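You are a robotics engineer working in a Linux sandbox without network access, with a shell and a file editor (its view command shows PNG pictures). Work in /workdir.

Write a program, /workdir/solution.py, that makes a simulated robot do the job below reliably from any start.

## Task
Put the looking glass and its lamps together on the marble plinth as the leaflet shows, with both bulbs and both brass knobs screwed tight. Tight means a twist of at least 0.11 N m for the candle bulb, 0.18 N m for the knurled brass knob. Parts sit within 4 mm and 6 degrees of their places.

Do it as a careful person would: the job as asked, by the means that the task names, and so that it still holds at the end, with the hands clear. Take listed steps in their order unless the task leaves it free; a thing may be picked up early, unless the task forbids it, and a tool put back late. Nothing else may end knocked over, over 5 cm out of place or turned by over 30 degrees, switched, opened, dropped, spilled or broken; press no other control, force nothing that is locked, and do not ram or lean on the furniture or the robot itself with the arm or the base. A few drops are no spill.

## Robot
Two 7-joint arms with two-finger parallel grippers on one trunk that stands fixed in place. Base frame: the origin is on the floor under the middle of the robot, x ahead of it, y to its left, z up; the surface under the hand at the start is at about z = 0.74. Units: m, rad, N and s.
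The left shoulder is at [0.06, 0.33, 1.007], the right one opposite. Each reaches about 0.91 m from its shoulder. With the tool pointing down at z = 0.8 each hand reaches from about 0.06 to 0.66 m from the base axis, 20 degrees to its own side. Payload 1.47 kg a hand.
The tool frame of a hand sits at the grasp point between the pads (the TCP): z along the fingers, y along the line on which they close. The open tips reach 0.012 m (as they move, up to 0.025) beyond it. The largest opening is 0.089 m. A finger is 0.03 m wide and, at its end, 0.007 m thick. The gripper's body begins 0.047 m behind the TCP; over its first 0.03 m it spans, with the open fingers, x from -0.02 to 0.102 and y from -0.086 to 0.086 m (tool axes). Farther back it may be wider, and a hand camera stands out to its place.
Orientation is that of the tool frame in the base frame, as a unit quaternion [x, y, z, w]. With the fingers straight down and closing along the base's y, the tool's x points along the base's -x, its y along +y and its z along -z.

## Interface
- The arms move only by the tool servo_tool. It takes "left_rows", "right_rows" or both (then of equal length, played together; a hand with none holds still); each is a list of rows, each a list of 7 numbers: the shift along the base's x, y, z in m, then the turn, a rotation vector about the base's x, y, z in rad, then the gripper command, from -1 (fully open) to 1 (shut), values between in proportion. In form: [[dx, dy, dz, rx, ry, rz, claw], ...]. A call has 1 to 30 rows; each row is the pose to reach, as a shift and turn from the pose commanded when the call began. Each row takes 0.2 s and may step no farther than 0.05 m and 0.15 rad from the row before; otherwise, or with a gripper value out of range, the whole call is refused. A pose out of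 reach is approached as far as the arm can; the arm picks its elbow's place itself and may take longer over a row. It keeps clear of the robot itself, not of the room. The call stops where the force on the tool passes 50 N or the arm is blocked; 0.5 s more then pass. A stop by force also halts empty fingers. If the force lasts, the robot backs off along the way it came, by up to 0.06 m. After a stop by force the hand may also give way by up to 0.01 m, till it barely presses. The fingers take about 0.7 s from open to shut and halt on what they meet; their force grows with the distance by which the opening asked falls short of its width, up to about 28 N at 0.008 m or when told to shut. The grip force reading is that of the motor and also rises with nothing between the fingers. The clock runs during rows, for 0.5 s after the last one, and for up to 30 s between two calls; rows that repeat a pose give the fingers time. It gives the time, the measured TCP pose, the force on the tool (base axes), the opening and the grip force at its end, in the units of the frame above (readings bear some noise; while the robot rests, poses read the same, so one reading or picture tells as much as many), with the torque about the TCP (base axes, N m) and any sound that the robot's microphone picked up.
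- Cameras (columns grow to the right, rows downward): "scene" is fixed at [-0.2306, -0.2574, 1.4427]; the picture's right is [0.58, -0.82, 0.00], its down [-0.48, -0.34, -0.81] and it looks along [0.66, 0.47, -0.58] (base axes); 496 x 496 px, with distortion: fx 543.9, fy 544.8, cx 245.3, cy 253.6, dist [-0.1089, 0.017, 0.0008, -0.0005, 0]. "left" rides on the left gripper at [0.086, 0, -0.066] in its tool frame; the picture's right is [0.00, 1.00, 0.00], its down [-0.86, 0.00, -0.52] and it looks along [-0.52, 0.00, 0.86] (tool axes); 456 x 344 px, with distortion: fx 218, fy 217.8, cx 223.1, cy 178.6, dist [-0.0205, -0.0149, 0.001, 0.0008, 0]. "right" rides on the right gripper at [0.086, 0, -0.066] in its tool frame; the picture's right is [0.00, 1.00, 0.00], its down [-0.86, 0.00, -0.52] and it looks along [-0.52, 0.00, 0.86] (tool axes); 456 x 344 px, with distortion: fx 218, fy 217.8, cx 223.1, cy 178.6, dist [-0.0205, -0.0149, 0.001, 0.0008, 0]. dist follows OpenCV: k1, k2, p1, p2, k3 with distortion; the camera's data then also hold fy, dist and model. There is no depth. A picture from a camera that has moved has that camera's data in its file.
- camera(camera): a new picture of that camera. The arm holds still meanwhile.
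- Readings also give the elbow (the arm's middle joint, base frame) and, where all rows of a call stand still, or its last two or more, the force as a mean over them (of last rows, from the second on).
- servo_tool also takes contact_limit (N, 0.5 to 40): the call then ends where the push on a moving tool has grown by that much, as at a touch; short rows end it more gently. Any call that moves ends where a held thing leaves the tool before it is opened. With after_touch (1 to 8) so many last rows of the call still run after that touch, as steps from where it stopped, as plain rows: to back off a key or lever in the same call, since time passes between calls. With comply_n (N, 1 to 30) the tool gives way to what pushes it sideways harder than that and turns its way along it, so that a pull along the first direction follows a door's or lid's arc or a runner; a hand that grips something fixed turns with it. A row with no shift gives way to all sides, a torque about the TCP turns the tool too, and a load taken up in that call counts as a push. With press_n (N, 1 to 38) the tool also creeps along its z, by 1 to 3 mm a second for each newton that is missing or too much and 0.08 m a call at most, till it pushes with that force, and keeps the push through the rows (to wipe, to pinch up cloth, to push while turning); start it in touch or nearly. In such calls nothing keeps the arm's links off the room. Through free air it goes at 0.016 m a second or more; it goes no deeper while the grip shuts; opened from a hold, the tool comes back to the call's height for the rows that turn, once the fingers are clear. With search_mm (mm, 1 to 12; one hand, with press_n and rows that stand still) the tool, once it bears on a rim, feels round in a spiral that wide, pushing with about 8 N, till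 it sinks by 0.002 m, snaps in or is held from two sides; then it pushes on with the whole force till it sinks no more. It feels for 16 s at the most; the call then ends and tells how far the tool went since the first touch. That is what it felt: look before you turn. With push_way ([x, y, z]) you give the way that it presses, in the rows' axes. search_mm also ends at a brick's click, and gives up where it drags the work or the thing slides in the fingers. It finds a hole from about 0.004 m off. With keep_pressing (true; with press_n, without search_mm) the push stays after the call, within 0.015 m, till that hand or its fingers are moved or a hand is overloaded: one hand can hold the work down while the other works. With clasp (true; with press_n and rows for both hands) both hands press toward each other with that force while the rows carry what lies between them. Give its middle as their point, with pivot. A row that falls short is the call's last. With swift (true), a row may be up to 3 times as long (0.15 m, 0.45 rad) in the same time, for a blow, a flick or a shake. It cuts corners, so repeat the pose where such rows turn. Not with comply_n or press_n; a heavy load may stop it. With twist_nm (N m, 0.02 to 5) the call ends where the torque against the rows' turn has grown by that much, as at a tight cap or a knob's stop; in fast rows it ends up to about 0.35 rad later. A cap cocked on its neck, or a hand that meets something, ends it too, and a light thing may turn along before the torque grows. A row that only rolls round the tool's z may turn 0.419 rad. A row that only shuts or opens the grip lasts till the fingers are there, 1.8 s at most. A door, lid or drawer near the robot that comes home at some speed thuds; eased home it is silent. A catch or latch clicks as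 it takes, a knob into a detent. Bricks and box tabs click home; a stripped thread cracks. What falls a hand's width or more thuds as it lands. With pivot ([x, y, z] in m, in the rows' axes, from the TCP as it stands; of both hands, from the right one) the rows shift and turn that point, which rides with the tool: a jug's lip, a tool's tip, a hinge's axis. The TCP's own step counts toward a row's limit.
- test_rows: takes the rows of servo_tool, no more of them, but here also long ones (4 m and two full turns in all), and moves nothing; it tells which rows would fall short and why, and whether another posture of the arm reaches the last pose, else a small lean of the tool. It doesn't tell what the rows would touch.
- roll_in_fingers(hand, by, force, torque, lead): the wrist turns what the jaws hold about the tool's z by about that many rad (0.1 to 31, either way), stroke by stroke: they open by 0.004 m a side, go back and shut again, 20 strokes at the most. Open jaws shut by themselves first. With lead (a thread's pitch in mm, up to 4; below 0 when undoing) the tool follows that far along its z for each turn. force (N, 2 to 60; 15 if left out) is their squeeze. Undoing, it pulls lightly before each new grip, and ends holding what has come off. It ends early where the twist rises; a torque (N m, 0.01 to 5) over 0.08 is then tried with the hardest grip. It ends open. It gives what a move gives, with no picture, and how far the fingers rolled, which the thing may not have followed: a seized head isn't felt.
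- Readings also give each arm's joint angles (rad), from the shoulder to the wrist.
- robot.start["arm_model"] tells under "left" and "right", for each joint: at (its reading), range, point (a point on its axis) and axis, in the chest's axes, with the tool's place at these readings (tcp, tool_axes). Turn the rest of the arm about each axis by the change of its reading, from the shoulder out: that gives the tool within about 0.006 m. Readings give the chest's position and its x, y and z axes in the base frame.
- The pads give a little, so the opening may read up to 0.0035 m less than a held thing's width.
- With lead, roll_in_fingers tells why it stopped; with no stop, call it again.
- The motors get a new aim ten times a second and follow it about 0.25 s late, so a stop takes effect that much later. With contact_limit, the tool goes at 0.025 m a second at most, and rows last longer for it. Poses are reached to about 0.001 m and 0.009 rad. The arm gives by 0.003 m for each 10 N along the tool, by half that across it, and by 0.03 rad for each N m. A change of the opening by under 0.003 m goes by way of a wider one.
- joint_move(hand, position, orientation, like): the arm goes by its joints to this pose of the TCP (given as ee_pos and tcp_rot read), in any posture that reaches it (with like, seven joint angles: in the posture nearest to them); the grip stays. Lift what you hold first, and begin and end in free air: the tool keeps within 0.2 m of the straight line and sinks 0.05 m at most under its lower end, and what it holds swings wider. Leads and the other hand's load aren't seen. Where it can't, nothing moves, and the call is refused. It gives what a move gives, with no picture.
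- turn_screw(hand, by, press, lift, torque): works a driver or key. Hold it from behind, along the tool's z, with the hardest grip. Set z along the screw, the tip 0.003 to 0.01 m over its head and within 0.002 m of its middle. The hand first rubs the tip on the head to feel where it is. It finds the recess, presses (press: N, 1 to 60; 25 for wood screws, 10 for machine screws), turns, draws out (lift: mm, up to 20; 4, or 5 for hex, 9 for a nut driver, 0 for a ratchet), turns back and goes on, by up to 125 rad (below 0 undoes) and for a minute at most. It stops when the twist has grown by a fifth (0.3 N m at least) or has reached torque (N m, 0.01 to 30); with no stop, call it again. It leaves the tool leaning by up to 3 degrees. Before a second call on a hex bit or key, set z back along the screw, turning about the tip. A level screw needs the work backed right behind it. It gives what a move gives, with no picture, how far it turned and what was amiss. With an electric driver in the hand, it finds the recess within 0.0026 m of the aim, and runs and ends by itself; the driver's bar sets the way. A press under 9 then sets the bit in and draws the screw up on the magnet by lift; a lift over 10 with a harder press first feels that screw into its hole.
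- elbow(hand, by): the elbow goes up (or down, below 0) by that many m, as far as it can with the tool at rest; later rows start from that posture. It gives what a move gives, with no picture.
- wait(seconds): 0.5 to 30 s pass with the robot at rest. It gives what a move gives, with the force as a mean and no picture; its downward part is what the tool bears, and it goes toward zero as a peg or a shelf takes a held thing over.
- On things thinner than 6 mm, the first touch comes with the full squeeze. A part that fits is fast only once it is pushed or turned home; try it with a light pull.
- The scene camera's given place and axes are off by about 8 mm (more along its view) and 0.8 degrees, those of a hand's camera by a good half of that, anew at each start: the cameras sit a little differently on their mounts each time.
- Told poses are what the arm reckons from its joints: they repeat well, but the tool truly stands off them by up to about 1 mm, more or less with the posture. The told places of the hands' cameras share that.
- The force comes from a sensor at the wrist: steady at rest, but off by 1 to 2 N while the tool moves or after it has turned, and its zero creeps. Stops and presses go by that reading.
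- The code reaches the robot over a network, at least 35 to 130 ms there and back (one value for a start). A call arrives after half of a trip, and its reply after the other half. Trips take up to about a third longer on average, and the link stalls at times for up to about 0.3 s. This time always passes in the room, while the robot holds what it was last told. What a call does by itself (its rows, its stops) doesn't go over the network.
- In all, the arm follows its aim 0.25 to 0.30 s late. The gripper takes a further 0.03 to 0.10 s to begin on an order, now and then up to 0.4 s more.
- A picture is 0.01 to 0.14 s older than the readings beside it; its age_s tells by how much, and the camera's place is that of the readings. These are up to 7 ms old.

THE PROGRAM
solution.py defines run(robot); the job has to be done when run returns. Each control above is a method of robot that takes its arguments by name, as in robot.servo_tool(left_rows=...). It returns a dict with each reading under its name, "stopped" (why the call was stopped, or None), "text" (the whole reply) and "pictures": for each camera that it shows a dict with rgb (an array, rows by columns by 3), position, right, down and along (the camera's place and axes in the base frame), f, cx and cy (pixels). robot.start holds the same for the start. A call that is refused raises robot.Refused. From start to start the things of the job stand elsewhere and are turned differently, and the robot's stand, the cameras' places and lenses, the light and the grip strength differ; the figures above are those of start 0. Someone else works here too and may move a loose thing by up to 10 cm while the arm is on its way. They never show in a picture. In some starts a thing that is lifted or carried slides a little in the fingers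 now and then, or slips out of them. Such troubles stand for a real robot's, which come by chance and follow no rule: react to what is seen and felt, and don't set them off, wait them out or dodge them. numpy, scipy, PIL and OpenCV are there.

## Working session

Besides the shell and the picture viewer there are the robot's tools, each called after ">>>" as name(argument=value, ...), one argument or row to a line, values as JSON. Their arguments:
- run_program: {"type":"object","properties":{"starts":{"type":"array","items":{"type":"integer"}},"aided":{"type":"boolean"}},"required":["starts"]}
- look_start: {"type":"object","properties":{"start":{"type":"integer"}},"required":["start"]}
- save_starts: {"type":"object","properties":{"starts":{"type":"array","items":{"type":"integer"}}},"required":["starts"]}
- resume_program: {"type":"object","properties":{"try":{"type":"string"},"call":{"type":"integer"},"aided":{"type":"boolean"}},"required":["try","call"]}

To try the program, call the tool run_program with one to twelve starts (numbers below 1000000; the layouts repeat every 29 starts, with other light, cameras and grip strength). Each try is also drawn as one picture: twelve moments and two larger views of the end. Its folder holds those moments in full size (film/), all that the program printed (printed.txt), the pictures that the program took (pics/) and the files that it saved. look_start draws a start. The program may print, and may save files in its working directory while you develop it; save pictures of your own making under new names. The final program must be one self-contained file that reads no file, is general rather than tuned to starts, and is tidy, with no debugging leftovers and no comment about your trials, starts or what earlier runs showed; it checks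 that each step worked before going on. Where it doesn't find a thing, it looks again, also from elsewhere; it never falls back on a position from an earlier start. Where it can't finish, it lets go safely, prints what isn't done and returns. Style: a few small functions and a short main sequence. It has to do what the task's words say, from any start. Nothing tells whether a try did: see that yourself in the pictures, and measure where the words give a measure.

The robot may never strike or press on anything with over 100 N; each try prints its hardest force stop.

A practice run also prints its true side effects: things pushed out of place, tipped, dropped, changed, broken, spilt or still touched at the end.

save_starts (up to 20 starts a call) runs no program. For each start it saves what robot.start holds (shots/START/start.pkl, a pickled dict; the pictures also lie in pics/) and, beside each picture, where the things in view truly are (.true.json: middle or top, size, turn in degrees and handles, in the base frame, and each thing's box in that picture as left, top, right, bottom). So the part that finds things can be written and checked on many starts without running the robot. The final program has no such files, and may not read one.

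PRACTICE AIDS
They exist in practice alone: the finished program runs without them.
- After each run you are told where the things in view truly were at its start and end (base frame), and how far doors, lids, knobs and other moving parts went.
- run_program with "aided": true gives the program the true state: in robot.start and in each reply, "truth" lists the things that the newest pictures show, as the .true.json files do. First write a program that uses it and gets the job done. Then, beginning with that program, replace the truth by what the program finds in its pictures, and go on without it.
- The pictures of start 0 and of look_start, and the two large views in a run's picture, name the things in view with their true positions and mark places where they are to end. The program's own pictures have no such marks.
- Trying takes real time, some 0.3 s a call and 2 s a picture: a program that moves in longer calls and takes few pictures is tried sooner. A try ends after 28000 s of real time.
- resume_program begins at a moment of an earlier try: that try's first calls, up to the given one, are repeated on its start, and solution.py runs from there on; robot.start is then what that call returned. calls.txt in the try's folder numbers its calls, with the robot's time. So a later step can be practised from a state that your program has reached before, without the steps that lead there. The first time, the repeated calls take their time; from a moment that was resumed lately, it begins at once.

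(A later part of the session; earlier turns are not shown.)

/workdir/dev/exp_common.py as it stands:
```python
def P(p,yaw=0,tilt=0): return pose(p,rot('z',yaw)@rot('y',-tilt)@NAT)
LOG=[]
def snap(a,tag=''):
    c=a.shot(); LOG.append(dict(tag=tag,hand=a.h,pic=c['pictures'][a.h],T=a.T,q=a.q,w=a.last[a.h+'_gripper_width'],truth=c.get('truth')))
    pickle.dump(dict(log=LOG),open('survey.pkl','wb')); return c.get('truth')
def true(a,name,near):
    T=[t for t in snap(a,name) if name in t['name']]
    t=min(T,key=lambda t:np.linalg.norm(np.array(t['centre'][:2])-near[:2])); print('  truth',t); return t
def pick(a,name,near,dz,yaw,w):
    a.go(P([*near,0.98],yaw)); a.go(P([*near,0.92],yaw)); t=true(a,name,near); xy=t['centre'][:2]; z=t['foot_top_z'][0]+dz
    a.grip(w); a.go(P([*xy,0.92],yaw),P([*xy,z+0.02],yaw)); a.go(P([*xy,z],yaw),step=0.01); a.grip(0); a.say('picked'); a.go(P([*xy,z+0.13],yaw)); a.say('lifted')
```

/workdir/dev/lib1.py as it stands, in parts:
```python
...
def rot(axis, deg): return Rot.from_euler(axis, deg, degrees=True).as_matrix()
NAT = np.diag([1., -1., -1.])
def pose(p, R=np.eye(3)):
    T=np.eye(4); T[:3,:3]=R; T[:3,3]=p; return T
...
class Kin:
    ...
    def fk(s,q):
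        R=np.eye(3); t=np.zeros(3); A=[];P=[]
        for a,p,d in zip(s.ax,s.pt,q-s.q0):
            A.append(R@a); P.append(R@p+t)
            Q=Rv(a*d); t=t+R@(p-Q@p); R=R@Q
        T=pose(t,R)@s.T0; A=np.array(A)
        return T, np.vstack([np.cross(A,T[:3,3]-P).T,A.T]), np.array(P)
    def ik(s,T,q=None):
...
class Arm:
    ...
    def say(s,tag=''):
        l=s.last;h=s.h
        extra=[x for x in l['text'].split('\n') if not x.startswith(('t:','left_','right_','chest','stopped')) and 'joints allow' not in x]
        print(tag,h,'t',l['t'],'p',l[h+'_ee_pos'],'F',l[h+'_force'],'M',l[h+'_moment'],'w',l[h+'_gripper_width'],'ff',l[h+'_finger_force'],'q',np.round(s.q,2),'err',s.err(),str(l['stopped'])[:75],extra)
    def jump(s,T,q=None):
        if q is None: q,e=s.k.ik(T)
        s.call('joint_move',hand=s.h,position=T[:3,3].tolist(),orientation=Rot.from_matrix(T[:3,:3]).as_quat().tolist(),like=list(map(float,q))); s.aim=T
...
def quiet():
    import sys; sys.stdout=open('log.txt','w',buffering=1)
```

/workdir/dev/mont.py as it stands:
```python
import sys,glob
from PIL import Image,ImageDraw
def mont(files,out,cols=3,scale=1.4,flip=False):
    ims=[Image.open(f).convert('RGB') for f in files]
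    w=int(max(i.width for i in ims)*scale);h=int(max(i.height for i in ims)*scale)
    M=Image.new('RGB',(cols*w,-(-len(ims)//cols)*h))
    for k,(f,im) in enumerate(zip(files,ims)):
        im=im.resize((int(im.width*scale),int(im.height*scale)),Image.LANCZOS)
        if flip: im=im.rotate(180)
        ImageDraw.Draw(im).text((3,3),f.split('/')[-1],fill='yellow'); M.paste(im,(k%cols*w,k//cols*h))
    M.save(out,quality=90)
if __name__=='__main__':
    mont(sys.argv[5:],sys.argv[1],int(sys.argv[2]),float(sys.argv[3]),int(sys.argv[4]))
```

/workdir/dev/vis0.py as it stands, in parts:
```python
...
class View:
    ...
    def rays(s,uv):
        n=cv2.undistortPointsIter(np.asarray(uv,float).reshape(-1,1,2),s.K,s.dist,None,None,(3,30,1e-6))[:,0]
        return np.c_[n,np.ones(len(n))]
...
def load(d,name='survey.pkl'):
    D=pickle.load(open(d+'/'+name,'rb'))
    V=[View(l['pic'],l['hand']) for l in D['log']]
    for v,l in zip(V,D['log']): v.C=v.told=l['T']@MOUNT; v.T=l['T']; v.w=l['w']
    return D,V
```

```bash
cd /workdir; grep -c 'blocked' runs/017_*/log.txt | grep -v ':0'; head -9 runs/017_start3/log.txt | cut -c1-560; python -c "
import pickle,numpy as np
for s in range(29):
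    st=pickle.load(open(f'shots/{s}/start.pkl','rb')); print(s,np.round(st['left_ee_pos'],2),np.round(st['left_joint angles'],1),np.round(st['right_ee_pos'],2),np.round(st['chest position'],2),st['pictures']['scene']['position'].round(2))
"
```

```text
runs/017_start3/log.txt:3
park right t 3.1 p [0.4198, -0.5, 1.0798] F [2.4, -0.7, 3.3] M [0.14, 0.32, 0.01] w 0.0888 ff 0.0 q [-0.43 -0.27 -0.01  2.   -0.    1.41 -0.44] err [-0.2  0.  -0.2  2.  -2.  -4. ] None []
park left t 4.6 p [0.4392, 0.2867, 1.0927] F [0.1, 0.2, -0.1] M [-0.01, 0.01, 0.0] w 0.0888 ff 0.1 q [ 0.87 -0.43 -0.59  2.02 -0.24  1.47 -2.32] err [   19.2  -213.3    12.7    24.7    -0.  -2660.8] stopped (left hand): the arm was blocked; the commanded pose is now the mea ['the left forearm leant on something, up to 34 N', 'stops so far: 1']
survey left t 5.7 p [0.4382, 0.2891, 1.0889] F [0.2, 0.2, 0.0] M [-0.01, 0.03, 0.0] w 0.0888 ff 0.1 q [ 0.86 -0.43 -0.58  2.03 -0.24  1.47 -2.26] err [   18.2  -230.9    28.9   359.     99.2 -2581.7] stopped (left hand): the arm was blocked (forearm on something outside); th ['the left forearm leant on something, up to 33 N', 'hardest press of base, trunk or arm so far: 32 N', 'stops so far: 2']
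survey left t 7.8 p [0.4431, 0.2915, 1.0899] F [0.0, 0.1, -0.1] M [0.0, 0.0, -0.01] w 0.0888 ff 0.2 q [ 0.84 -0.42 -0.58  2.02 -0.24  1.45 -2.22] err [ -156.9  -208.5    29.9   585.5   165.8 -2480.8] stopped (left hand): the arm was blocked; the commanded pose is now the mea ['the left forearm leant on something, up to 35 N', 'hardest press of base, trunk or arm so far: 32 N', 'stops so far: 3']
survey left t 12.3 p [0.6001, 0.3202, 1.0595] F [-0.2, 0.4, 0.2] M [0.07, 0.04, -0.11] w 0.0888 ff 0.0 q [ 0.11 -0.11 -0.09  2.05 -0.02  0.77  0.03] err [ 0.1  0.2 -0.5 -1.5  3.1 -2.4] None ['hardest press of base, trunk or arm so far: 32 N', 'stops so far: 3']
survey left t 15.5 p [0.6001, 0.1412, 1.0601] F [-0.1, 0.6, 0.1] M [0.05, 0.05, -0.13] w 0.0888 ff 0.0 q [ 0.26  0.01  0.13  1.9  -0.22  0.83  0.5 ] err [ 0.1  1.2  0.1  2.4 -1.2 -1.5] None ['hardest press of base, trunk or arm so far: 32 N', 'stops so far: 3']
survey left t 18.6 p [0.4206, 0.1005, 1.0603] F [0.0, 0.6, 0.1] M [0.04, 0.05, -0.1] w 0.0888 ff 0.0 q [ 0.61 -0.35  0.03  2.19 -0.16  1.09  0.7 ] err [ 0.6  0.5  0.3  0.3  0.9 -2. ] None ['hardest press of base, trunk or arm so far: 32 N', 'stops so far: 3']
survey left t 21.3 p [0.4204, 0.3004, 1.0605] F [0.0, 0.6, 0.0] M [0.06, 0.06, -0.1] w 0.0888 ff 0.0 q [ 0.1  -0.62  0.    2.4  -0.03  1.09  0.11] err [ 0.4  0.4  0.5 -2.5 -1.1  3.7] None ['hardest press of base, trunk or arm so far: 32 N', 'stops so far: 3']
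plinth left t 26.8 p [0.6148, 0.2686, 0.9002] F [0.0, 0.2, 0.1] M [0.01, 0.0, -0.01] w 0.0888 ff 0.1 q [ 0.08  0.35  0.04  1.78 -0.02  1.01 -2.35] err [-0.2  0.6  0.2 -1.9 -0.7 -1.3] None ['hardest press of base, trunk or arm so far: 32 N', 'stops so far: 3']
0 [0.25 0.68 1.08] [-1.6 -0.3  0.5  2.   0.1  1.4  2. ] [ 0.46 -0.02  1.08] [-0.    0.    1.01] [-0.23 -0.26  1.44]
1 [0.43 0.17 1.  ] [ 0.7 -0.3 -0.3  2.2 -0.1  1.2 -2.7] [ 0.36 -0.16  1.09] [-0.    0.    1.01] [ 0.17 -0.67  1.44]
2 [0.38 0.11 1.07] [ 1.1 -0.3 -0.4  2.1 -0.1  1.4 -2.4] [ 0.41 -0.21  1.08] [-0.   -0.    1.01] [-0.08 -0.36  1.45]
3 [0.43 0.25 1.09] [ 1.1 -0.5 -0.7  2.  -0.3  1.5 -2.7] [ 0.44 -0.15  1.01] [0.   0.   1.01] [-0.12 -0.74  2.25]
4 [0.37 0.12 1.09] [ 1.1 -0.4 -0.4  2.  -0.1  1.5 -2.4] [ 0.41 -0.2   1.06] [-0.    0.    1.01] [ 0.14 -1.02  2.08]
5 [0.42 0.2  1.02] [ 0.7 -0.3 -0.3  2.2 -0.1  1.2 -2.7] [ 0.37 -0.13  1.08] [0.   0.   1.01] [ 0.18 -0.61  1.45]
6 [0.42 0.2  1.07] [ 0.7 -0.4 -0.3  2.1 -0.1  1.4 -2.7] [ 0.44 -0.14  1.02] [0.   0.   1.01] [ 0.02 -0.35  1.68]
7 [0.41 0.22 1.02] [ 1.4 -0.7 -0.9  2.2 -0.5  1.4 -2.4] [ 0.44 -0.13  1.01] [-0.   -0.    1.01] [0.12 0.23 1.79]
8 [0.43 0.16 1.05] [ 0.7 -0.2 -0.2  2.1 -0.1  1.3 -2.7] [ 0.48 -0.24  1.01] [0.   0.   1.01] [0.24 0.05 1.84]
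9 [0.39 0.26 1.08] [ 0.6 -0.5 -0.3  2.2 -0.1  1.5 -2.8] [ 0.37 -0.12  1.08] [0.   0.   1.01] [-0.03  0.02  1.48]
10 [0.38 0.11 1.06] [ 1.1 -0.3 -0.4  2.1 -0.1  1.4 -2.4] [ 0.39 -0.25  1.06] [ 0.   -0.    1.01] [ 0.01 -0.42  1.53]
11 [0.46 0.27 1.  ] [ 1.1 -0.4 -0.8  2.2 -0.3  1.2 -2.8] [ 0.38 -0.11  1.07] [ 0.   -0.    1.01] [-0.12 -0.29  1.51]
12 [0.44 0.16 1.02] [ 0.7 -0.2 -0.2  2.1 -0.1  1.2 -2.7] [ 0.42 -0.18  1.07] [-0.    0.    1.01] [ 0.18 -0.77  1.16]
13 [0.38 0.11 1.08] [ 1.1 -0.3 -0.4  2.  -0.1  1.4 -2.4] [ 0.41 -0.21  1.07] [ 0.   -0.    1.01] [0.34 0.66 1.63]
14 [0.4  0.24 1.06] [ 1.4 -0.7 -0.8  2.2 -0.5  1.6 -2.4] [ 0.45 -0.12  1.06] [-0.    0.    1.01] [-0.09 -0.27  1.55]
15 [0.46 0.28 1.03] [ 0.6 -0.3 -0.4  2.1 -0.1  1.3 -2.9] [ 0.38 -0.11  1.07] [0.   0.   1.01] [ 0.11 -0.72  1.1 ]
16 [0.46 0.21 1.08] [ 1.1 -0.3 -0.7  1.9 -0.2  1.4 -2.7] [ 0.44 -0.15  1.01] [-0.   -0.    1.01] [0.08 0.3  2.16]
17 [0.46 0.26 1.01] [ 0.6 -0.2 -0.4  2.1 -0.1  1.2 -2.9] [ 0.44 -0.14  1.02] [-0.   -0.    1.01] [0.28 0.21 1.8 ]
18 [0.38 0.26 1.11] [ 0.8 -0.5 -0.4  2.1 -0.2  1.6 -2.7] [ 0.46 -0.07  1.  ] [-0.   -0.    1.01] [0.05 0.36 2.12]
19 [0.43 0.17 1.04] [ 0.7 -0.3 -0.3  2.1 -0.1  1.3 -2.7] [ 0.43 -0.16  1.02] [ 0.   -0.    1.01] [ 0.03 -0.11  2.15]
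20 [0.42 0.2  1.04] [ 1.2 -0.5 -0.7  2.2 -0.3  1.4 -2.5] [ 0.43 -0.16  1.02] [ 0.   -0.    1.01] [ 0.12 -0.97  1.54]
21 [0.44 0.27 1.06] [ 1.2 -0.5 -0.8  2.1 -0.4  1.4 -2.6] [ 0.44 -0.16  1.07] [ 0.   -0.    1.01] [ 0.15 -0.93  1.52]
22 [0.41 0.22 1.08] [ 0.6 -0.4 -0.3  2.1 -0.1  1.4 -2.7] [ 0.42 -0.19  1.04] [-0.    0.    1.01] [0.26 0.16 1.78]
23 [0.42 0.19 1.05] [ 0.7 -0.3 -0.3  2.1 -0.1  1.3 -2.7] [ 0.37 -0.14  1.09] [-0.   -0.    1.01] [0.17 0.26 1.8 ]
24 [0.43 0.16 1.04] [ 0.7 -0.2 -0.2  2.1 -0.1  1.3 -2.7] [ 0.42 -0.2   1.06] [-0.    0.    1.01] [ 0.1  -0.29  1.66]
25 [0.42 0.19 1.08] [ 0.7 -0.3 -0.3  2.  -0.1  1.4 -2.7] [ 0.43 -0.17  1.  ] [ 0.   -0.    1.01] [ 0.08 -0.07  2.19]
26 [0.48 0.23 1.  ] [ 1.6 -0.5 -1.2  2.1 -0.5  1.3 -2.5] [ 0.43 -0.16  1.05] [ 0.   -0.    1.01] [-0.   -0.35  1.64]
27 [0.37 0.12 1.09] [ 1.1 -0.4 -0.4  2.  -0.1  1.5 -2.4] [ 0.42 -0.19  1.05] [0.   0.   1.01] [-0.14 -0.03  2.12]
28 [0.52 0.33 1.04] [ 1.5 -0.4 -1.3  1.9 -0.4  1.4 -2.8] [ 0.38 -0.1   1.09] [-0.    0.    1.01] [ 0.21 -0.6   1.38]
```

```bash
cd /workdir && ls runs/017_start3/film; python dev/mont.py v/a.jpg 2 1.0 0 $(ls runs/017_start3/film/* | sed -n '1p;2p')
```

```text
00_0s.png
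01_12s.png
02_34s.png
03_46s.png
04_59s.png
05_80s.png
06_93s.png
07_111s.png
08_125s.png
09_143s.png
10_171s.png
11_186s.png
```

View /workdir/v/a.jpg

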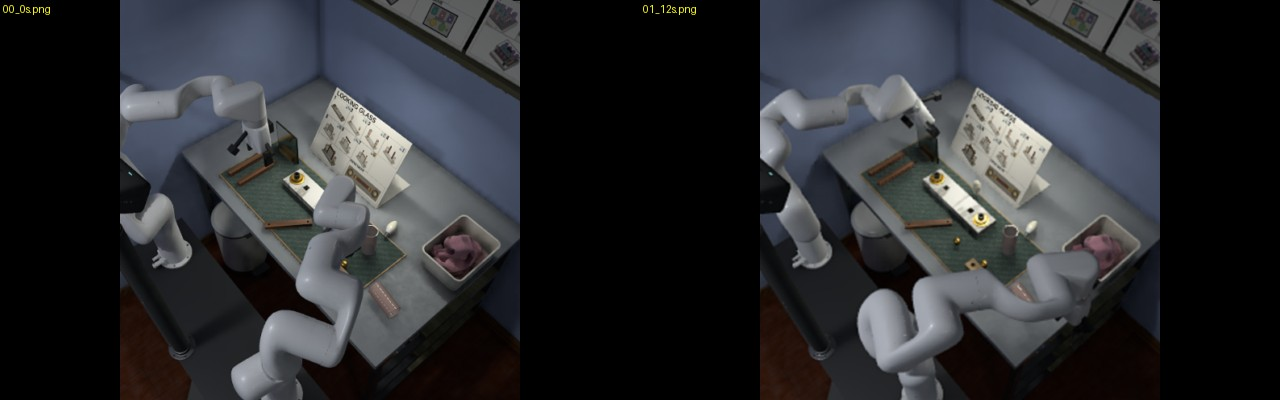

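```bash
cd /workdir && python dev/mont.py v/a.jpg 3 1.0 0 shots/3/pics/000_scene.png shots/4/pics/000_scene.png shots/12/pics/000_scene.png shots/15/pics/000_scene.png shots/20/pics/000_scene.png shots/21/pics/000_scene.png; python - <<'E'
import sys; sys.path.insert(0,'dev')
from lib1 import *
st=pickle.load(open('shots/3/start.pkl','rb')); k=Kin(st,'left')
for q in (st['left_joint angles'],[ 0.87,-0.43,-0.59,2.02,-0.24,1.47,-2.32],[ 0.11,-0.11,-0.09,2.05,-0.02,0.77,0.03],k.ik(pose([.25,.55,1.1],NAT))[0],k.ik(pose([.42,.5,1.08],NAT))[0]):
    print(np.round(q,2),k.fk(np.array(q))[2].round(3).tolist())
print(k.lim)
E
grep park runs/017_start3/log.txt | cut -c1-200
```

```text
[ 1.1  -0.46 -0.7   2.02 -0.29  1.48 -2.66] [[0.06, 0.33, 1.007], [0.06, 0.33, 1.007], [0.002, 0.445, 1.27], [0.048, 0.428, 1.288], [0.366, 0.286, 1.333], [0.366, 0.286, 1.333], [0.434, 0.25, 1.236]]
[ 0.87 -0.43 -0.59  2.02 -0.24  1.47 -2.32] [[0.06, 0.33, 1.007], [0.06, 0.33, 1.007], [-0.019, 0.423, 1.274], [0.029, 0.412, 1.292], [0.363, 0.312, 1.339], [0.363, 0.312, 1.339], [0.436, 0.286, 1.243]]
[ 0.11 -0.11 -0.09  2.05 -0.02  0.77  0.03] [[0.06, 0.33, 1.007], [0.06, 0.33, 1.007], [0.028, 0.334, 1.298], [0.081, 0.333, 1.304], [0.428, 0.325, 1.253], [0.428, 0.325, 1.253], [0.537, 0.322, 1.196]]
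[-0.86 -0.63  0.    2.22  0.    1.55 -0.86] [[0.06, 0.33, 1.007], [0.06, 0.33, 1.007], [-0.052, 0.2, 1.244], [-0.024, 0.232, 1.275], [0.2, 0.492, 1.347], [0.2, 0.492, 1.347], [0.25, 0.55, 1.25]]
[-0.44 -0.27  0.    2.    0.    1.41 -0.44] [[0.06, 0.33, 1.007], [0.06, 0.33, 1.007], [-0.011, 0.296, 1.289], [0.034, 0.318, 1.303], [0.351, 0.467, 1.327], [0.351, 0.467, 1.327], [0.42, 0.5, 1.23]]
[[-3.0543  3.0543]
 [-2.0246  2.0595]
 [-3.0543  3.0543]
 [-0.0524  3.1591]
 [-3.0543  3.0543]
 [-1.6581  3.1067]
 [-3.0543  3.0543]]
park right t 3.1 p [0.4198, -0.5, 1.0798] F [2.4, -0.7, 3.3] M [0.14, 0.32, 0.01] w 0.0888 ff 0.0 q [-0.43 -0.27 -0.01  2.   -0.    1.41 -0.44] err [-0.2  0.  -0.2  2.  -2.  -4. ] None []
park left t 4.6 p [0.4392, 0.2867, 1.0927] F [0.1, 0.2, -0.1] M [-0.01, 0.01, 0.0] w 0.0888 ff 0.1 q [ 0.87 -0.43 -0.59  2.02 -0.24  1.47 -2.32] err [   19.2  -213.3    12.7    24.7    -0.  -2660.8] s
park left t 59.5 p [0.4201, 0.4997, 1.0801] F [0.0, 0.6, 0.3] M [0.04, 0.06, -0.07] w 0.0888 ff 0.1 q [-0.38 -0.27 -0.06  2.   -0.01  1.41 -0.43] err [ 0.1 -0.3  0.1  0.  -4.  -6. ] None ['hardest pre
park right t 116.8 p [0.4184, -0.5002, 1.0803] F [2.3, -0.6, 3.5] M [0.11, 0.3, 0.01] w 0.0888 ff 0.0 q [-0.42 -0.28 -0.02  2.   -0.01  1.42 -0.44] err [-1.6 -0.2  0.3  0.  -2.  -2. ] None ['hardest p
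park left t 185.7 p [0.4201, 0.5001, 1.08] F [-0.2, 0.9, 0.1] M [-0.01, 0.02, -0.06] w 0.0888 ff 0.0 q [-0.42 -0.27 -0.02  2.   -0.    1.42 -0.43] err [ 0.1  0.1  0.  -4.   0.   6. ] None ['hardest pr
```

View /workdir/v/a.jpg

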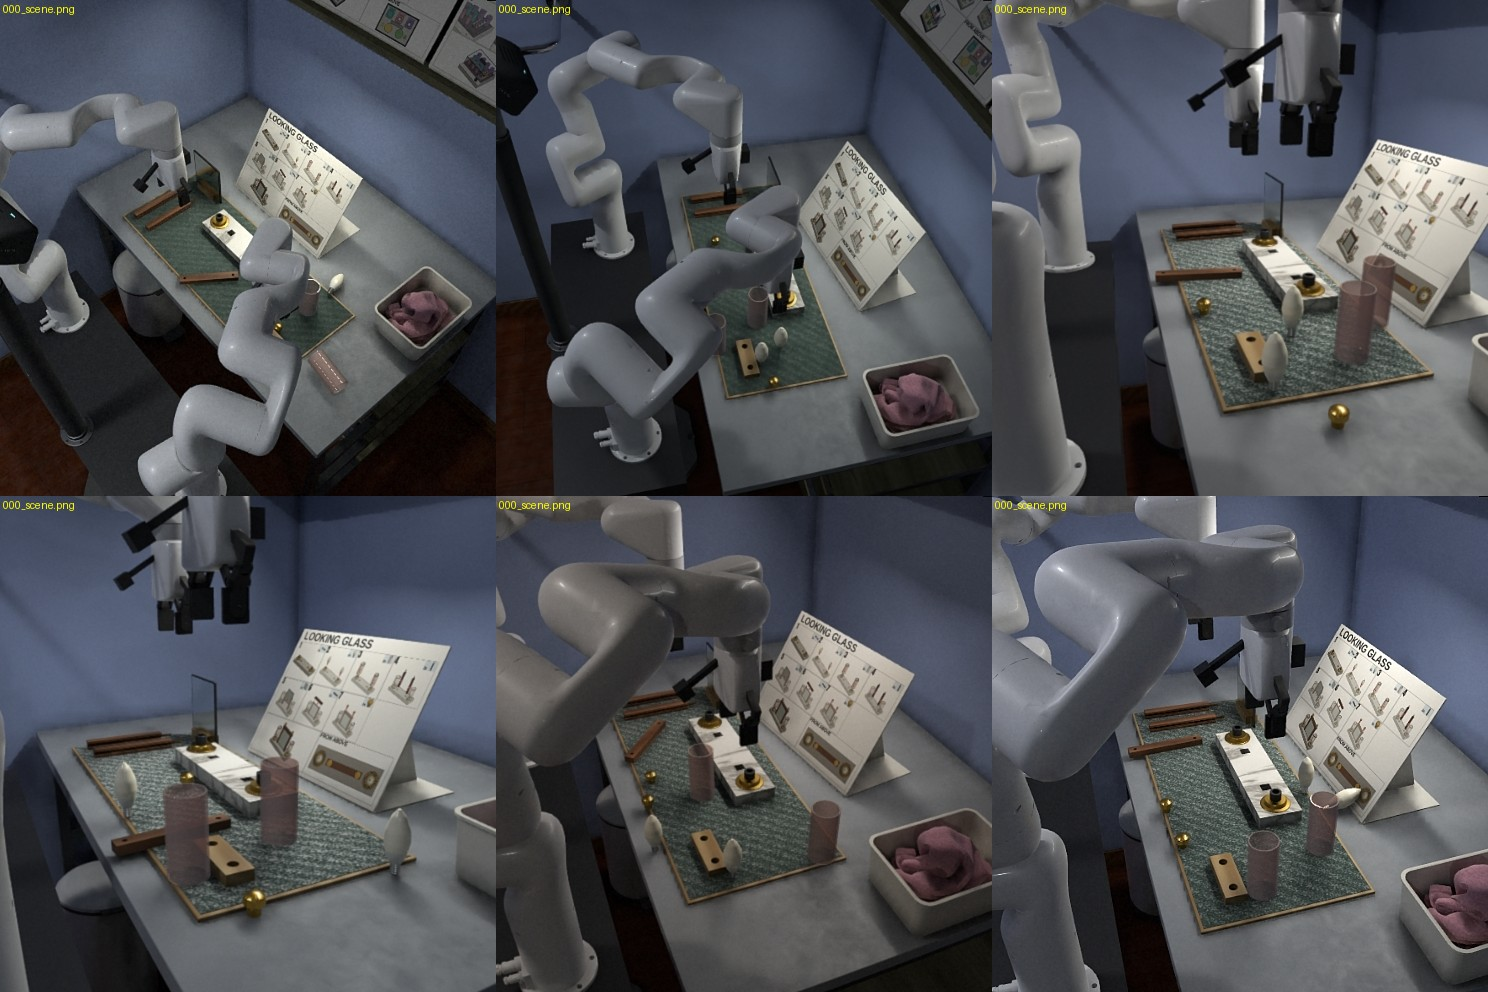

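```bash
cd /workdir && cat dev/lib1.py dev/exp_common.py > solution.py; cat >> solution.py <<'E'
def run(robot):
    quiet()
    L,R=Arm(robot,'left'),Arm(robot,'right')
    for p,yaw in (([.5,-.1,1.3],120),([.5,-.1,1.3],60)):
        R.jump(pose(p,rot('z',yaw)@rot('y',-110)@NAT)); R.say(); snap(R)
E
```

```text
(no output)
```

>>> resume_program(
  try="017_start3",
  call=2,
)

```text
start 3: the program crashed; ended at 5 s after 1 calls; force stops 0; side effects: none; picture: runs/018_start3/film.png
truly, at the start (base frame, m): frosted lamp shade middle [0.514, -0.304, 0.766], turned 172.0 degrees; grooved post middle [0.525, 0.518, 0.758], turned -90.0 degrees; frosted lamp shade middle [0.621, -0.113, 0.805], turned -117.0 degrees; grooved post middle [0.525, 0.448, 0.758], turned -90.0 degrees; two-sided mirror pane middle [0.685, 0.453, 0.823], turned -90.0 degrees; top rail middle [0.461, 0.16, 0.756], turned -35.0 degrees; candle bulb middle [0.695, 0.153, 0.794], turned -107.0 degrees; knurled brass knob middle [0.492, 0.026, 0.762], turned -132.0 degrees; candle bulb middle [0.743, -0.106, 0.758], turned -78.0 degrees; knurled brass knob middle [0.504, -0.111, 0.762], turned 154.0 degrees; green felt board middle [0.555, 0.168, 0.756], turned -90.0 degrees; marble plinth middle [0.615, 0.168, 0.778], turned -90.0 degrees
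truly, at the end (base frame, m): frosted lamp shade middle [0.514, -0.304, 0.766], turned 172.0 degrees; grooved post middle [0.525, 0.518, 0.758], turned -90.0 degrees; frosted lamp shade middle [0.621, -0.113, 0.805], turned -117.0 degrees; grooved post middle [0.525, 0.448, 0.758], turned -90.0 degrees; two-sided mirror pane middle [0.685, 0.453, 0.823], turned -90.0 degrees; top rail middle [0.461, 0.16, 0.756], turned -35.0 degrees; candle bulb middle [0.695, 0.153, 0.794], turned -107.0 degrees; knurled brass knob middle [0.492, 0.026, 0.762], turned -132.0 degrees; candle bulb middle [0.743, -0.106, 0.758], turned -78.0 degrees; knurled brass knob middle [0.504, -0.111, 0.762], turned 154.0 degrees; green felt board middle [0.555, 0.168, 0.756], turned -90.0 degrees; marble plinth middle [0.615, 0.168, 0.778], turned -90.0 degrees
Traceback (most recent call last):
  File "solution.py", line 100, in run
    R.jump(pose(p,rot('z',yaw)@rot('y',-110)@NAT)); R.say(); snap(R)
    ~~~~~~^^^^^^^^^^^^^^^^^^^^^^^^^^^^^^^^^^^^^^^^
  File "solution.py", line 54, in jump
    s.call('joint_move',hand=s.h,position=T[:3,3].tolist(),orientation=Rot.from_matrix(T[:3,:3]).as_quat().tolist(),like=list(map(float,q))); s.aim=T
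    ~~~~~~^^^^^^^^^^^^^^^^^^^^^^^^^^^^^^^^^^^^^^^^^^^^^^^^^^^^^^^^^^^^^^^^^^^^^^^^^^^^^^^^^^^^^^^^^^^^^^^^^^^^^^^^^^^^^^^^^^^^^^^^^^^^^^^^^^
  File "solution.py", line 47, in call
    s.last=getattr(s.r,name)(**kw); return s.last
           ~~~~~~~~~~~~~~~~~^^^^^^
Refused: it found no way there; nothing moved
```

```bash
cd /workdir && cut -c1-300 runs/018_start3/log.txt; python dev/mont.py v/a.jpg 2 1.7 0 $(ls runs/018_start3/pics/*right.png | tail -2)
```

```text
ls: cannot access 'runs/018_start3/pics/*right.png': No such file or directory
Traceback (most recent call last):
  File "/workdir/dev/mont.py", line 13, in <module>
    mont(sys.argv[5:],sys.argv[1],int(sys.argv[2]),float(sys.argv[3]),int(sys.argv[4]))
    ~~~~^^^^^^^^^^^^^^^^^^^^^^^^^^^^^^^^^^^^^^^^^^^^^^^^^^^^^^^^^^^^^^^^^^^^^^^^^^^^^^^
  File "/workdir/dev/mont.py", line 5, in mont
    w=int(max(i.width for i in ims)*scale);h=int(max(i.height for i in ims)*scale)
          ~~~^^^^^^^^^^^^^^^^^^^^^^
ValueError: max() iterable argument is empty
```

View /workdir/v/a.jpg

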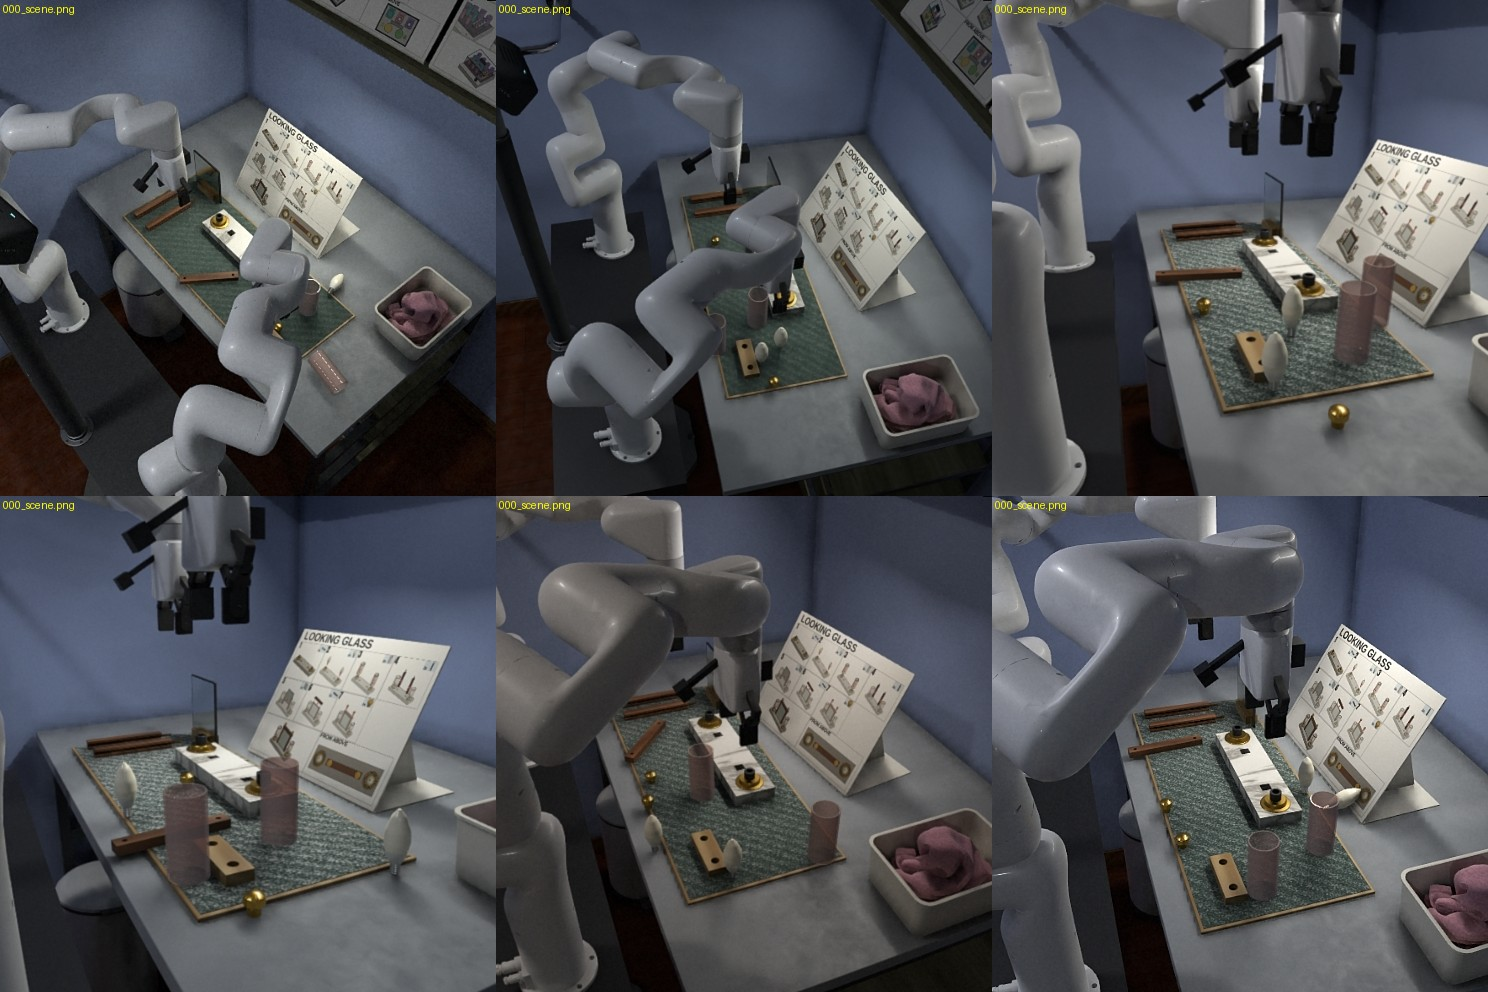

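```bash
cd /workdir && cat dev/lib1.py dev/exp_common.py > solution.py; cat >> solution.py <<'E'
def run(robot):
    quiet()
    L,R=Arm(robot,'left'),Arm(robot,'right')
    for p,yaw,t in (([.62,-.12,1.15],75,85),([.66,-.08,1.1],100,70),([.7,-.2,1.15],30,85)):
        try: R.jump(pose(p,rot('z',yaw)@rot('y',-t)@NAT@rot('z',180))); R.say(); snap(R)
        except robot.Refused as e: print(e)
E
```

```text
(no output)
```

>>> resume_program(
  try="017_start3",
  call=2,
)

```text
start 3: the program ran to its end; ended at 11 s after 6 calls; force stops 0; side effects: none; picture: runs/019_start3/film.png
truly, at the start (base frame, m): frosted lamp shade middle [0.514, -0.304, 0.766], turned 172.0 degrees; grooved post middle [0.525, 0.518, 0.758], turned -90.0 degrees; frosted lamp shade middle [0.621, -0.113, 0.805], turned -117.0 degrees; grooved post middle [0.525, 0.448, 0.758], turned -90.0 degrees; two-sided mirror pane middle [0.685, 0.453, 0.823], turned -90.0 degrees; top rail middle [0.461, 0.16, 0.756], turned -35.0 degrees; candle bulb middle [0.695, 0.153, 0.794], turned -107.0 degrees; knurled brass knob middle [0.492, 0.026, 0.762], turned -132.0 degrees; candle bulb middle [0.743, -0.106, 0.758], turned -78.0 degrees; knurled brass knob middle [0.504, -0.111, 0.762], turned 154.0 degrees; green felt board middle [0.555, 0.168, 0.756], turned -90.0 degrees; marble plinth middle [0.615, 0.168, 0.778], turned -90.0 degrees
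truly, at the end (base frame, m): frosted lamp shade middle [0.514, -0.304, 0.766], turned 172.0 degrees; grooved post middle [0.525, 0.518, 0.758], turned -90.0 degrees; frosted lamp shade middle [0.621, -0.113, 0.805], turned -117.0 degrees; grooved post middle [0.525, 0.448, 0.758], turned -90.0 degrees; two-sided mirror pane middle [0.685, 0.453, 0.823], turned -90.0 degrees; top rail middle [0.461, 0.16, 0.756], turned -35.0 degrees; candle bulb middle [0.695, 0.153, 0.794], turned -107.0 degrees; knurled brass knob middle [0.492, 0.026, 0.762], turned -132.0 degrees; candle bulb middle [0.743, -0.106, 0.758], turned -78.0 degrees; knurled brass knob middle [0.504, -0.111, 0.762], turned 154.0 degrees; green felt board middle [0.555, 0.168, 0.756], turned -90.0 degrees; marble plinth middle [0.615, 0.168, 0.778], turned -90.0 degrees; pink t-shirt middle [0.834, -0.356, 0.781], its own corners (two of the hem, then the upper outer ends) [[0.915, -0.359, 0.745], [0.829, -0.379, 0.746], [0.814, -0.274, 0.755], [0.892, -0.415, 0.75]], the middle of its top edge [0.739, -0.302, 0.745], 16% lying open; small washing tub middle [0.84, -0.352, 0.785], turned 90.0 degrees
```

```bash
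cd /workdir && cut -c1-300 runs/019_start3/log.txt; rm v/a.jpg; python dev/mont.py v/a.jpg 3 1.2 1 $(ls runs/019_start3/pics/*right.png | tail -3)
```

```text
 right t 7.2 p [0.6198, -0.1197, 1.1494] F [0.1, -1.0, 1.8] M [-0.19, 0.15, 0.05] w 0.0888 ff 0.1 q [-0.02  0.13  0.01  1.91  1.6   1.31  1.11] err [-0.2  0.3 -0.6  0.6  0.6  0.9] None ['the left forearm leant on something, up to 6 N', 'stops so far: 1']
 right t 8.8 p [0.6598, -0.08, 1.1003] F [0.7, -1.0, 2.5] M [-0.23, 0.04, 0.06] w 0.0888 ff 0.0 q [0.02 0.63 0.01 1.18 1.19 1.62 1.29] err [-0.2  0.   0.3  1.7  2.1 -2. ] None ['the left forearm leant on something, up to 5 N', 'stops so far: 1']
 right t 10.9 p [0.7, -0.2, 1.1506] F [-0.9, -0.1, 0.8] M [-0.04, 0.16, -0.05] w 0.0888 ff 0.1 q [0.11 0.04 0.03 1.96 2.26 0.51 0.78] err [ 0.   0.   0.6 -0.4 -3.9  1.8] None ['the left forearm leant on something, up to 4 N', 'stops so far: 1']
```

View /workdir/v/a.jpg

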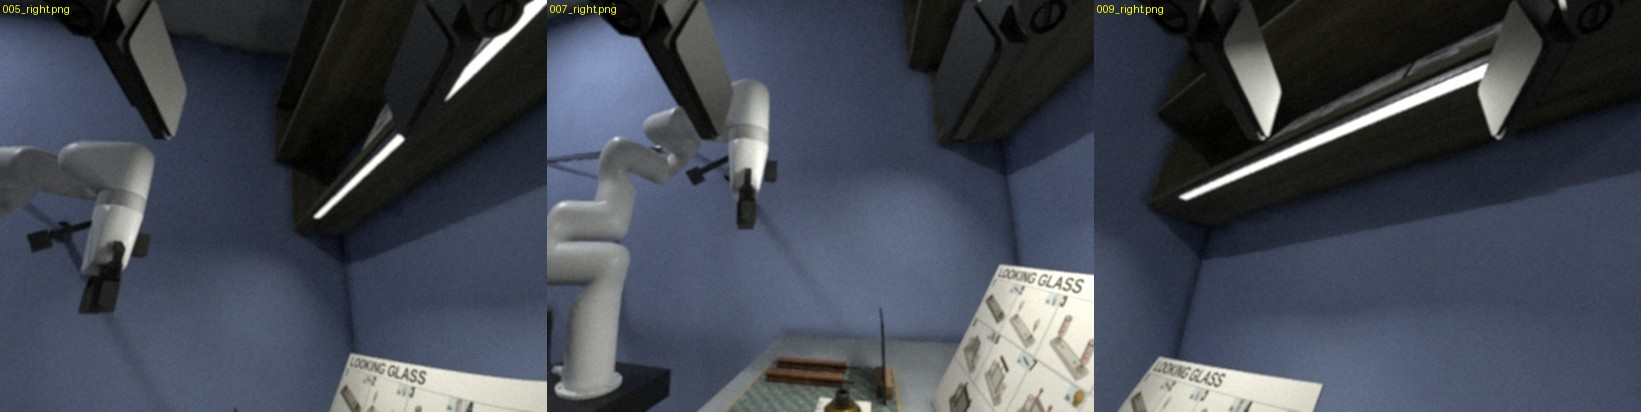

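```bash
cd /workdir && python - <<'E'
from PIL import Image
import numpy as np
a=Image.open('runs/019_start3/pics/007_right.png').rotate(180).crop((0,50,220,220)).resize((880,680),Image.LANCZOS)
b=Image.open('shots/3/pics/000_scene.png').crop((0,40,220,210)).resize((880,680),Image.LANCZOS)
Image.fromarray(((np.hstack([a,b])/255.)**.6*255).astype(np.uint8)).save('v/a.jpg')
E
```

```text
(no output)
```

View /workdir/v/a.jpg

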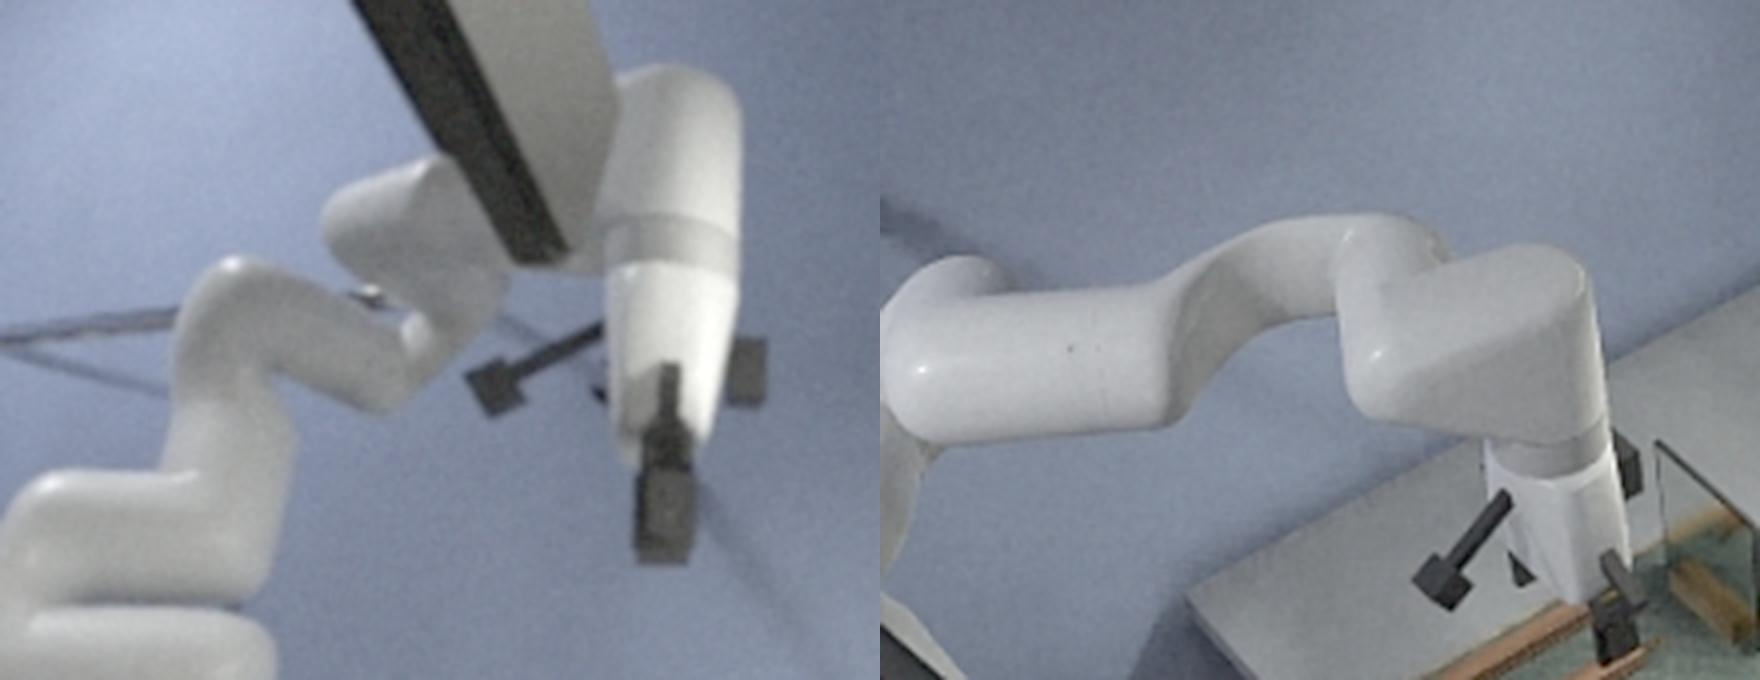

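```bash
cd /workdir && cat dev/lib1.py dev/exp_common.py > solution.py; cat >> solution.py <<'E'
def run(robot):
    quiet()
    L,R=Arm(robot,'left'),Arm(robot,'right')
    L.jump(P([.62,.3,.96],0))
    for p,yaw,t in (([.6,-.08,1.1],115,65),([.35,.02,1.15],100,65),([.4,-.05,1.4],110,50),([.45,.1,1.25],125,65)):
        try: R.jump(pose(p,rot('z',yaw)@rot('y',-t)@NAT@rot('z',180))); R.say(); snap(R)
        except robot.Refused as e: print(e)
E
```

```text
(no output)
```

>>> resume_program(
  try="017_start3",
  call=1,
)

```text
start 3: the program ran to its end; ended at 16 s after 9 calls; force stops 0; side effects: none; picture: runs/020_start3/film.png
truly, at the start (base frame, m): frosted lamp shade middle [0.514, -0.304, 0.766], turned 172.0 degrees; grooved post middle [0.525, 0.518, 0.758], turned -90.0 degrees; frosted lamp shade middle [0.621, -0.113, 0.805], turned -117.0 degrees; grooved post middle [0.525, 0.448, 0.758], turned -90.0 degrees; two-sided mirror pane middle [0.685, 0.453, 0.823], turned -90.0 degrees; top rail middle [0.461, 0.16, 0.756], turned -35.0 degrees; candle bulb middle [0.695, 0.153, 0.794], turned -107.0 degrees; knurled brass knob middle [0.492, 0.026, 0.762], turned -132.0 degrees; candle bulb middle [0.743, -0.106, 0.758], turned -78.0 degrees; knurled brass knob middle [0.504, -0.111, 0.762], turned 154.0 degrees; green felt board middle [0.555, 0.168, 0.756], turned -90.0 degrees; marble plinth middle [0.615, 0.168, 0.778], turned -90.0 degrees
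truly, at the end (base frame, m): frosted lamp shade middle [0.514, -0.304, 0.766], turned 172.0 degrees; grooved post middle [0.525, 0.518, 0.758], turned -90.0 degrees; frosted lamp shade middle [0.621, -0.113, 0.805], turned -117.0 degrees; grooved post middle [0.525, 0.448, 0.758], turned -90.0 degrees; two-sided mirror pane middle [0.685, 0.453, 0.823], turned -90.0 degrees; top rail middle [0.461, 0.16, 0.756], turned -35.0 degrees; candle bulb middle [0.695, 0.153, 0.794], turned -107.0 degrees; knurled brass knob middle [0.492, 0.026, 0.762], turned -132.0 degrees; candle bulb middle [0.743, -0.106, 0.758], turned -78.0 degrees; knurled brass knob middle [0.504, -0.111, 0.762], turned 154.0 degrees; marble plinth middle [0.615, 0.168, 0.778], turned -90.0 degrees; green felt board middle [0.555, 0.168, 0.756], turned -90.0 degrees; looking glass leaflet middle [0.872, 0.214, 0.873], turned -90.0 degrees
```

```bash
cd /workdir && cut -c1-300 runs/020_start3/log.txt; rm v/a.jpg; python dev/mont.py v/a.jpg 2 1.5 1 $(ls runs/020_start3/pics/*right.png | tail -4)
```

```text
 right t 9.5 p [0.5999, -0.0798, 1.1001] F [0.9, -1.2, 2.6] M [-0.17, -0.04, 0.05] w 0.0888 ff 0.1 q [0.01 0.63 0.06 1.12 1.02 1.82 1.24] err [-0.1  0.2  0.1 -3.7  1.2  0.9] None []
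 right t 11.7 p [0.3495, 0.0196, 1.1492] F [1.0, -1.1, 2.0] M [-0.14, 0.06, 0.12] w 0.0888 ff 0.1 q [ 0.44 -0.41  0.01  2.29  1.22  1.2   1.39] err [-0.5 -0.4 -0.8 -0.7  1.6 -0.6] None []
 right t 14.2 p [0.4008, -0.0506, 1.3994] F [1.2, -0.9, 2.5] M [-0.14, 0.04, 0.09] w 0.0888 ff 0.0 q [0.17 0.18 0.01 0.82 1.02 2.05 1.95] err [ 0.8 -0.6 -0.6  1.2  4.6 -2. ] None []
 right t 15.6 p [0.4499, 0.0998, 1.2492] F [1.2, -1.2, 2.7] M [-0.16, -0.09, 0.04] w 0.0888 ff 0.0 q [0.4  0.4  0.03 1.12 1.13 1.76 1.55] err [-0.1 -0.2 -0.8  1.   3.5 -0.9] None []
```

View /workdir/v/a.jpg

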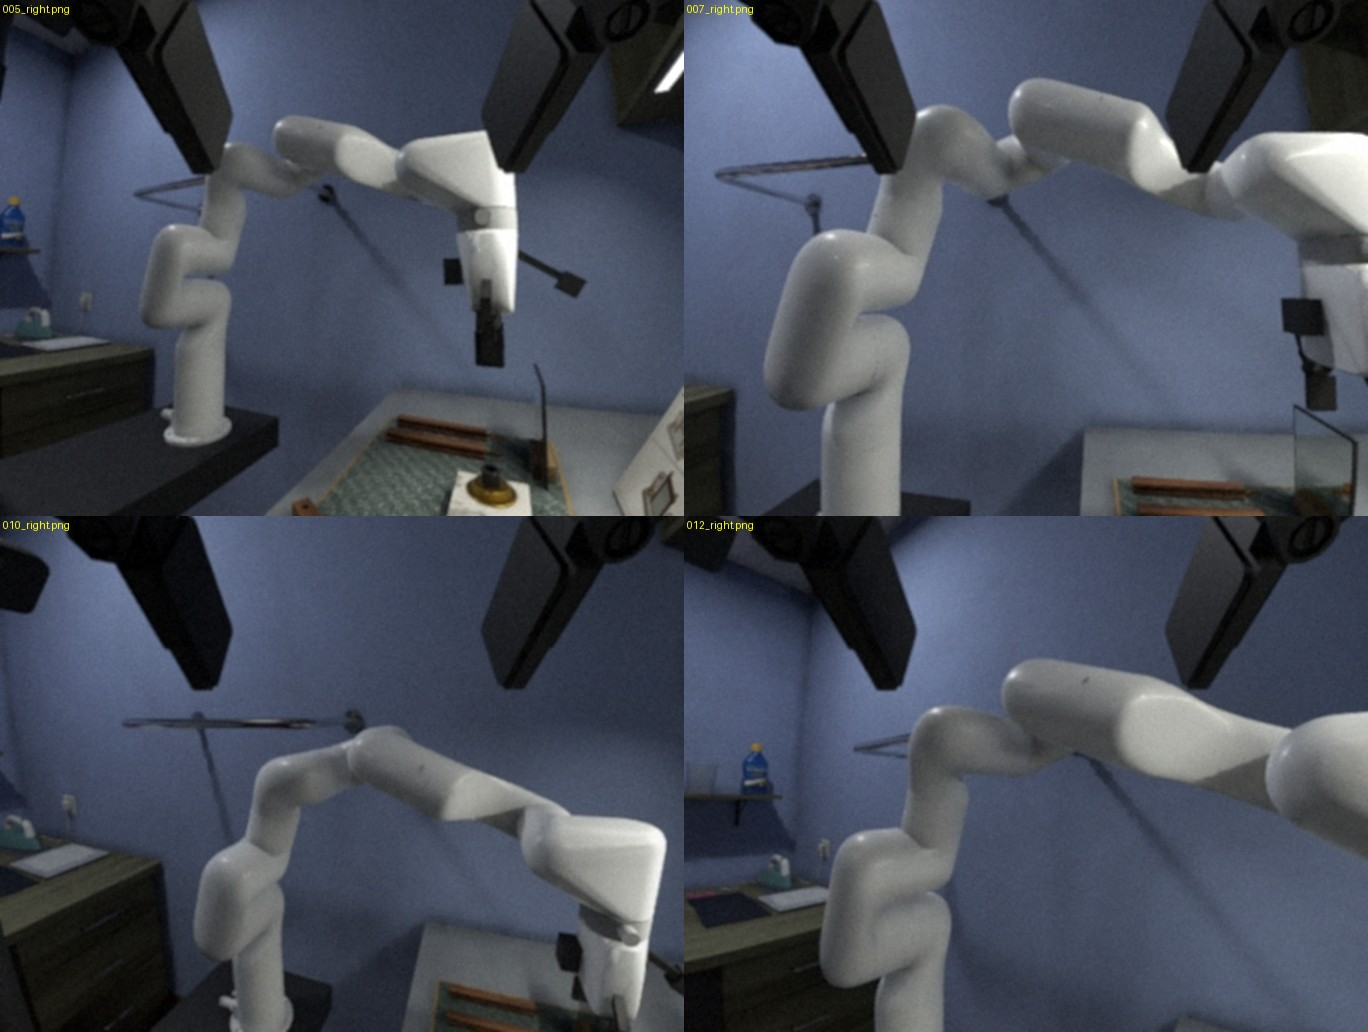

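```bash
cd /workdir && python - <<'E'
import sys; sys.path.insert(0,'dev')
from vis0 import *
D,V=load('runs/020_start3')
def tri(obs):
    A=0;b=0
    for i,(u,v) in obs.items():
        d=V[i].rays([455-u/1.5,343-v/1.5])[0]@V[i].C[:3,:3].T; d/=np.linalg.norm(d); M=np.eye(3)-np.outer(d,d); A=A+M; b=b+M@V[i].C[:3,3]
    return np.linalg.solve(A,b)
print(tri({0:(135,193),1:(33,176),2:(123,206),3:(171,232)}),tri({0:(326,194),2:(353,204)}),tri({1:(129,205),2:(199,203)}))
E
grep -n "leant" runs/00[3-9]*/log.txt runs/00[3-9]*/printed.txt | cut -c1-260 | head -3
```

```text
[-0.5028  0.5187  1.3524] [0.1048 0.8072 1.3513] [-0.5367  0.845   1.3534]
runs/004_start3/printed.txt:10:2.0 right t 31.3 p [0.3606, -0.3296, 1.0496] F [2.1, -0.1, 3.0] M [0.04, 0.39, 0.03] w 0.0888 ff 0.0 q [ 0.   -1.02  0.    2.71 -0.    1.02  0.01] None ['the left forearm leant on something, up to 7 N', 'stops so far: 1']
runs/004_start3/printed.txt:11:1.9 right t 33.3 p [0.5805, -0.3198, 1.05] F [2.2, -0.4, 3.4] M [0.08, 0.43, 0.05] w 0.0888 ff 0.0 q [-0.   -0.17  0.02  2.14 -0.01  0.73  0.03] None ['the left forearm leant on something, up to 5 N', 'stops so far: 1']
runs/004_start3/printed.txt:13:1.7 right t 36.0 p [0.5796, 0.0003, 1.0495] F [2.3, -0.4, 3.5] M [0.07, 0.46, 0.06] w 0.0888 ff 0.1 q [ 0.62  0.2   0.03  1.68 -0.33  0.93  0.8 ] None ['the left forearm leant on something, up to 6 N', 'stops so far: 1']
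```

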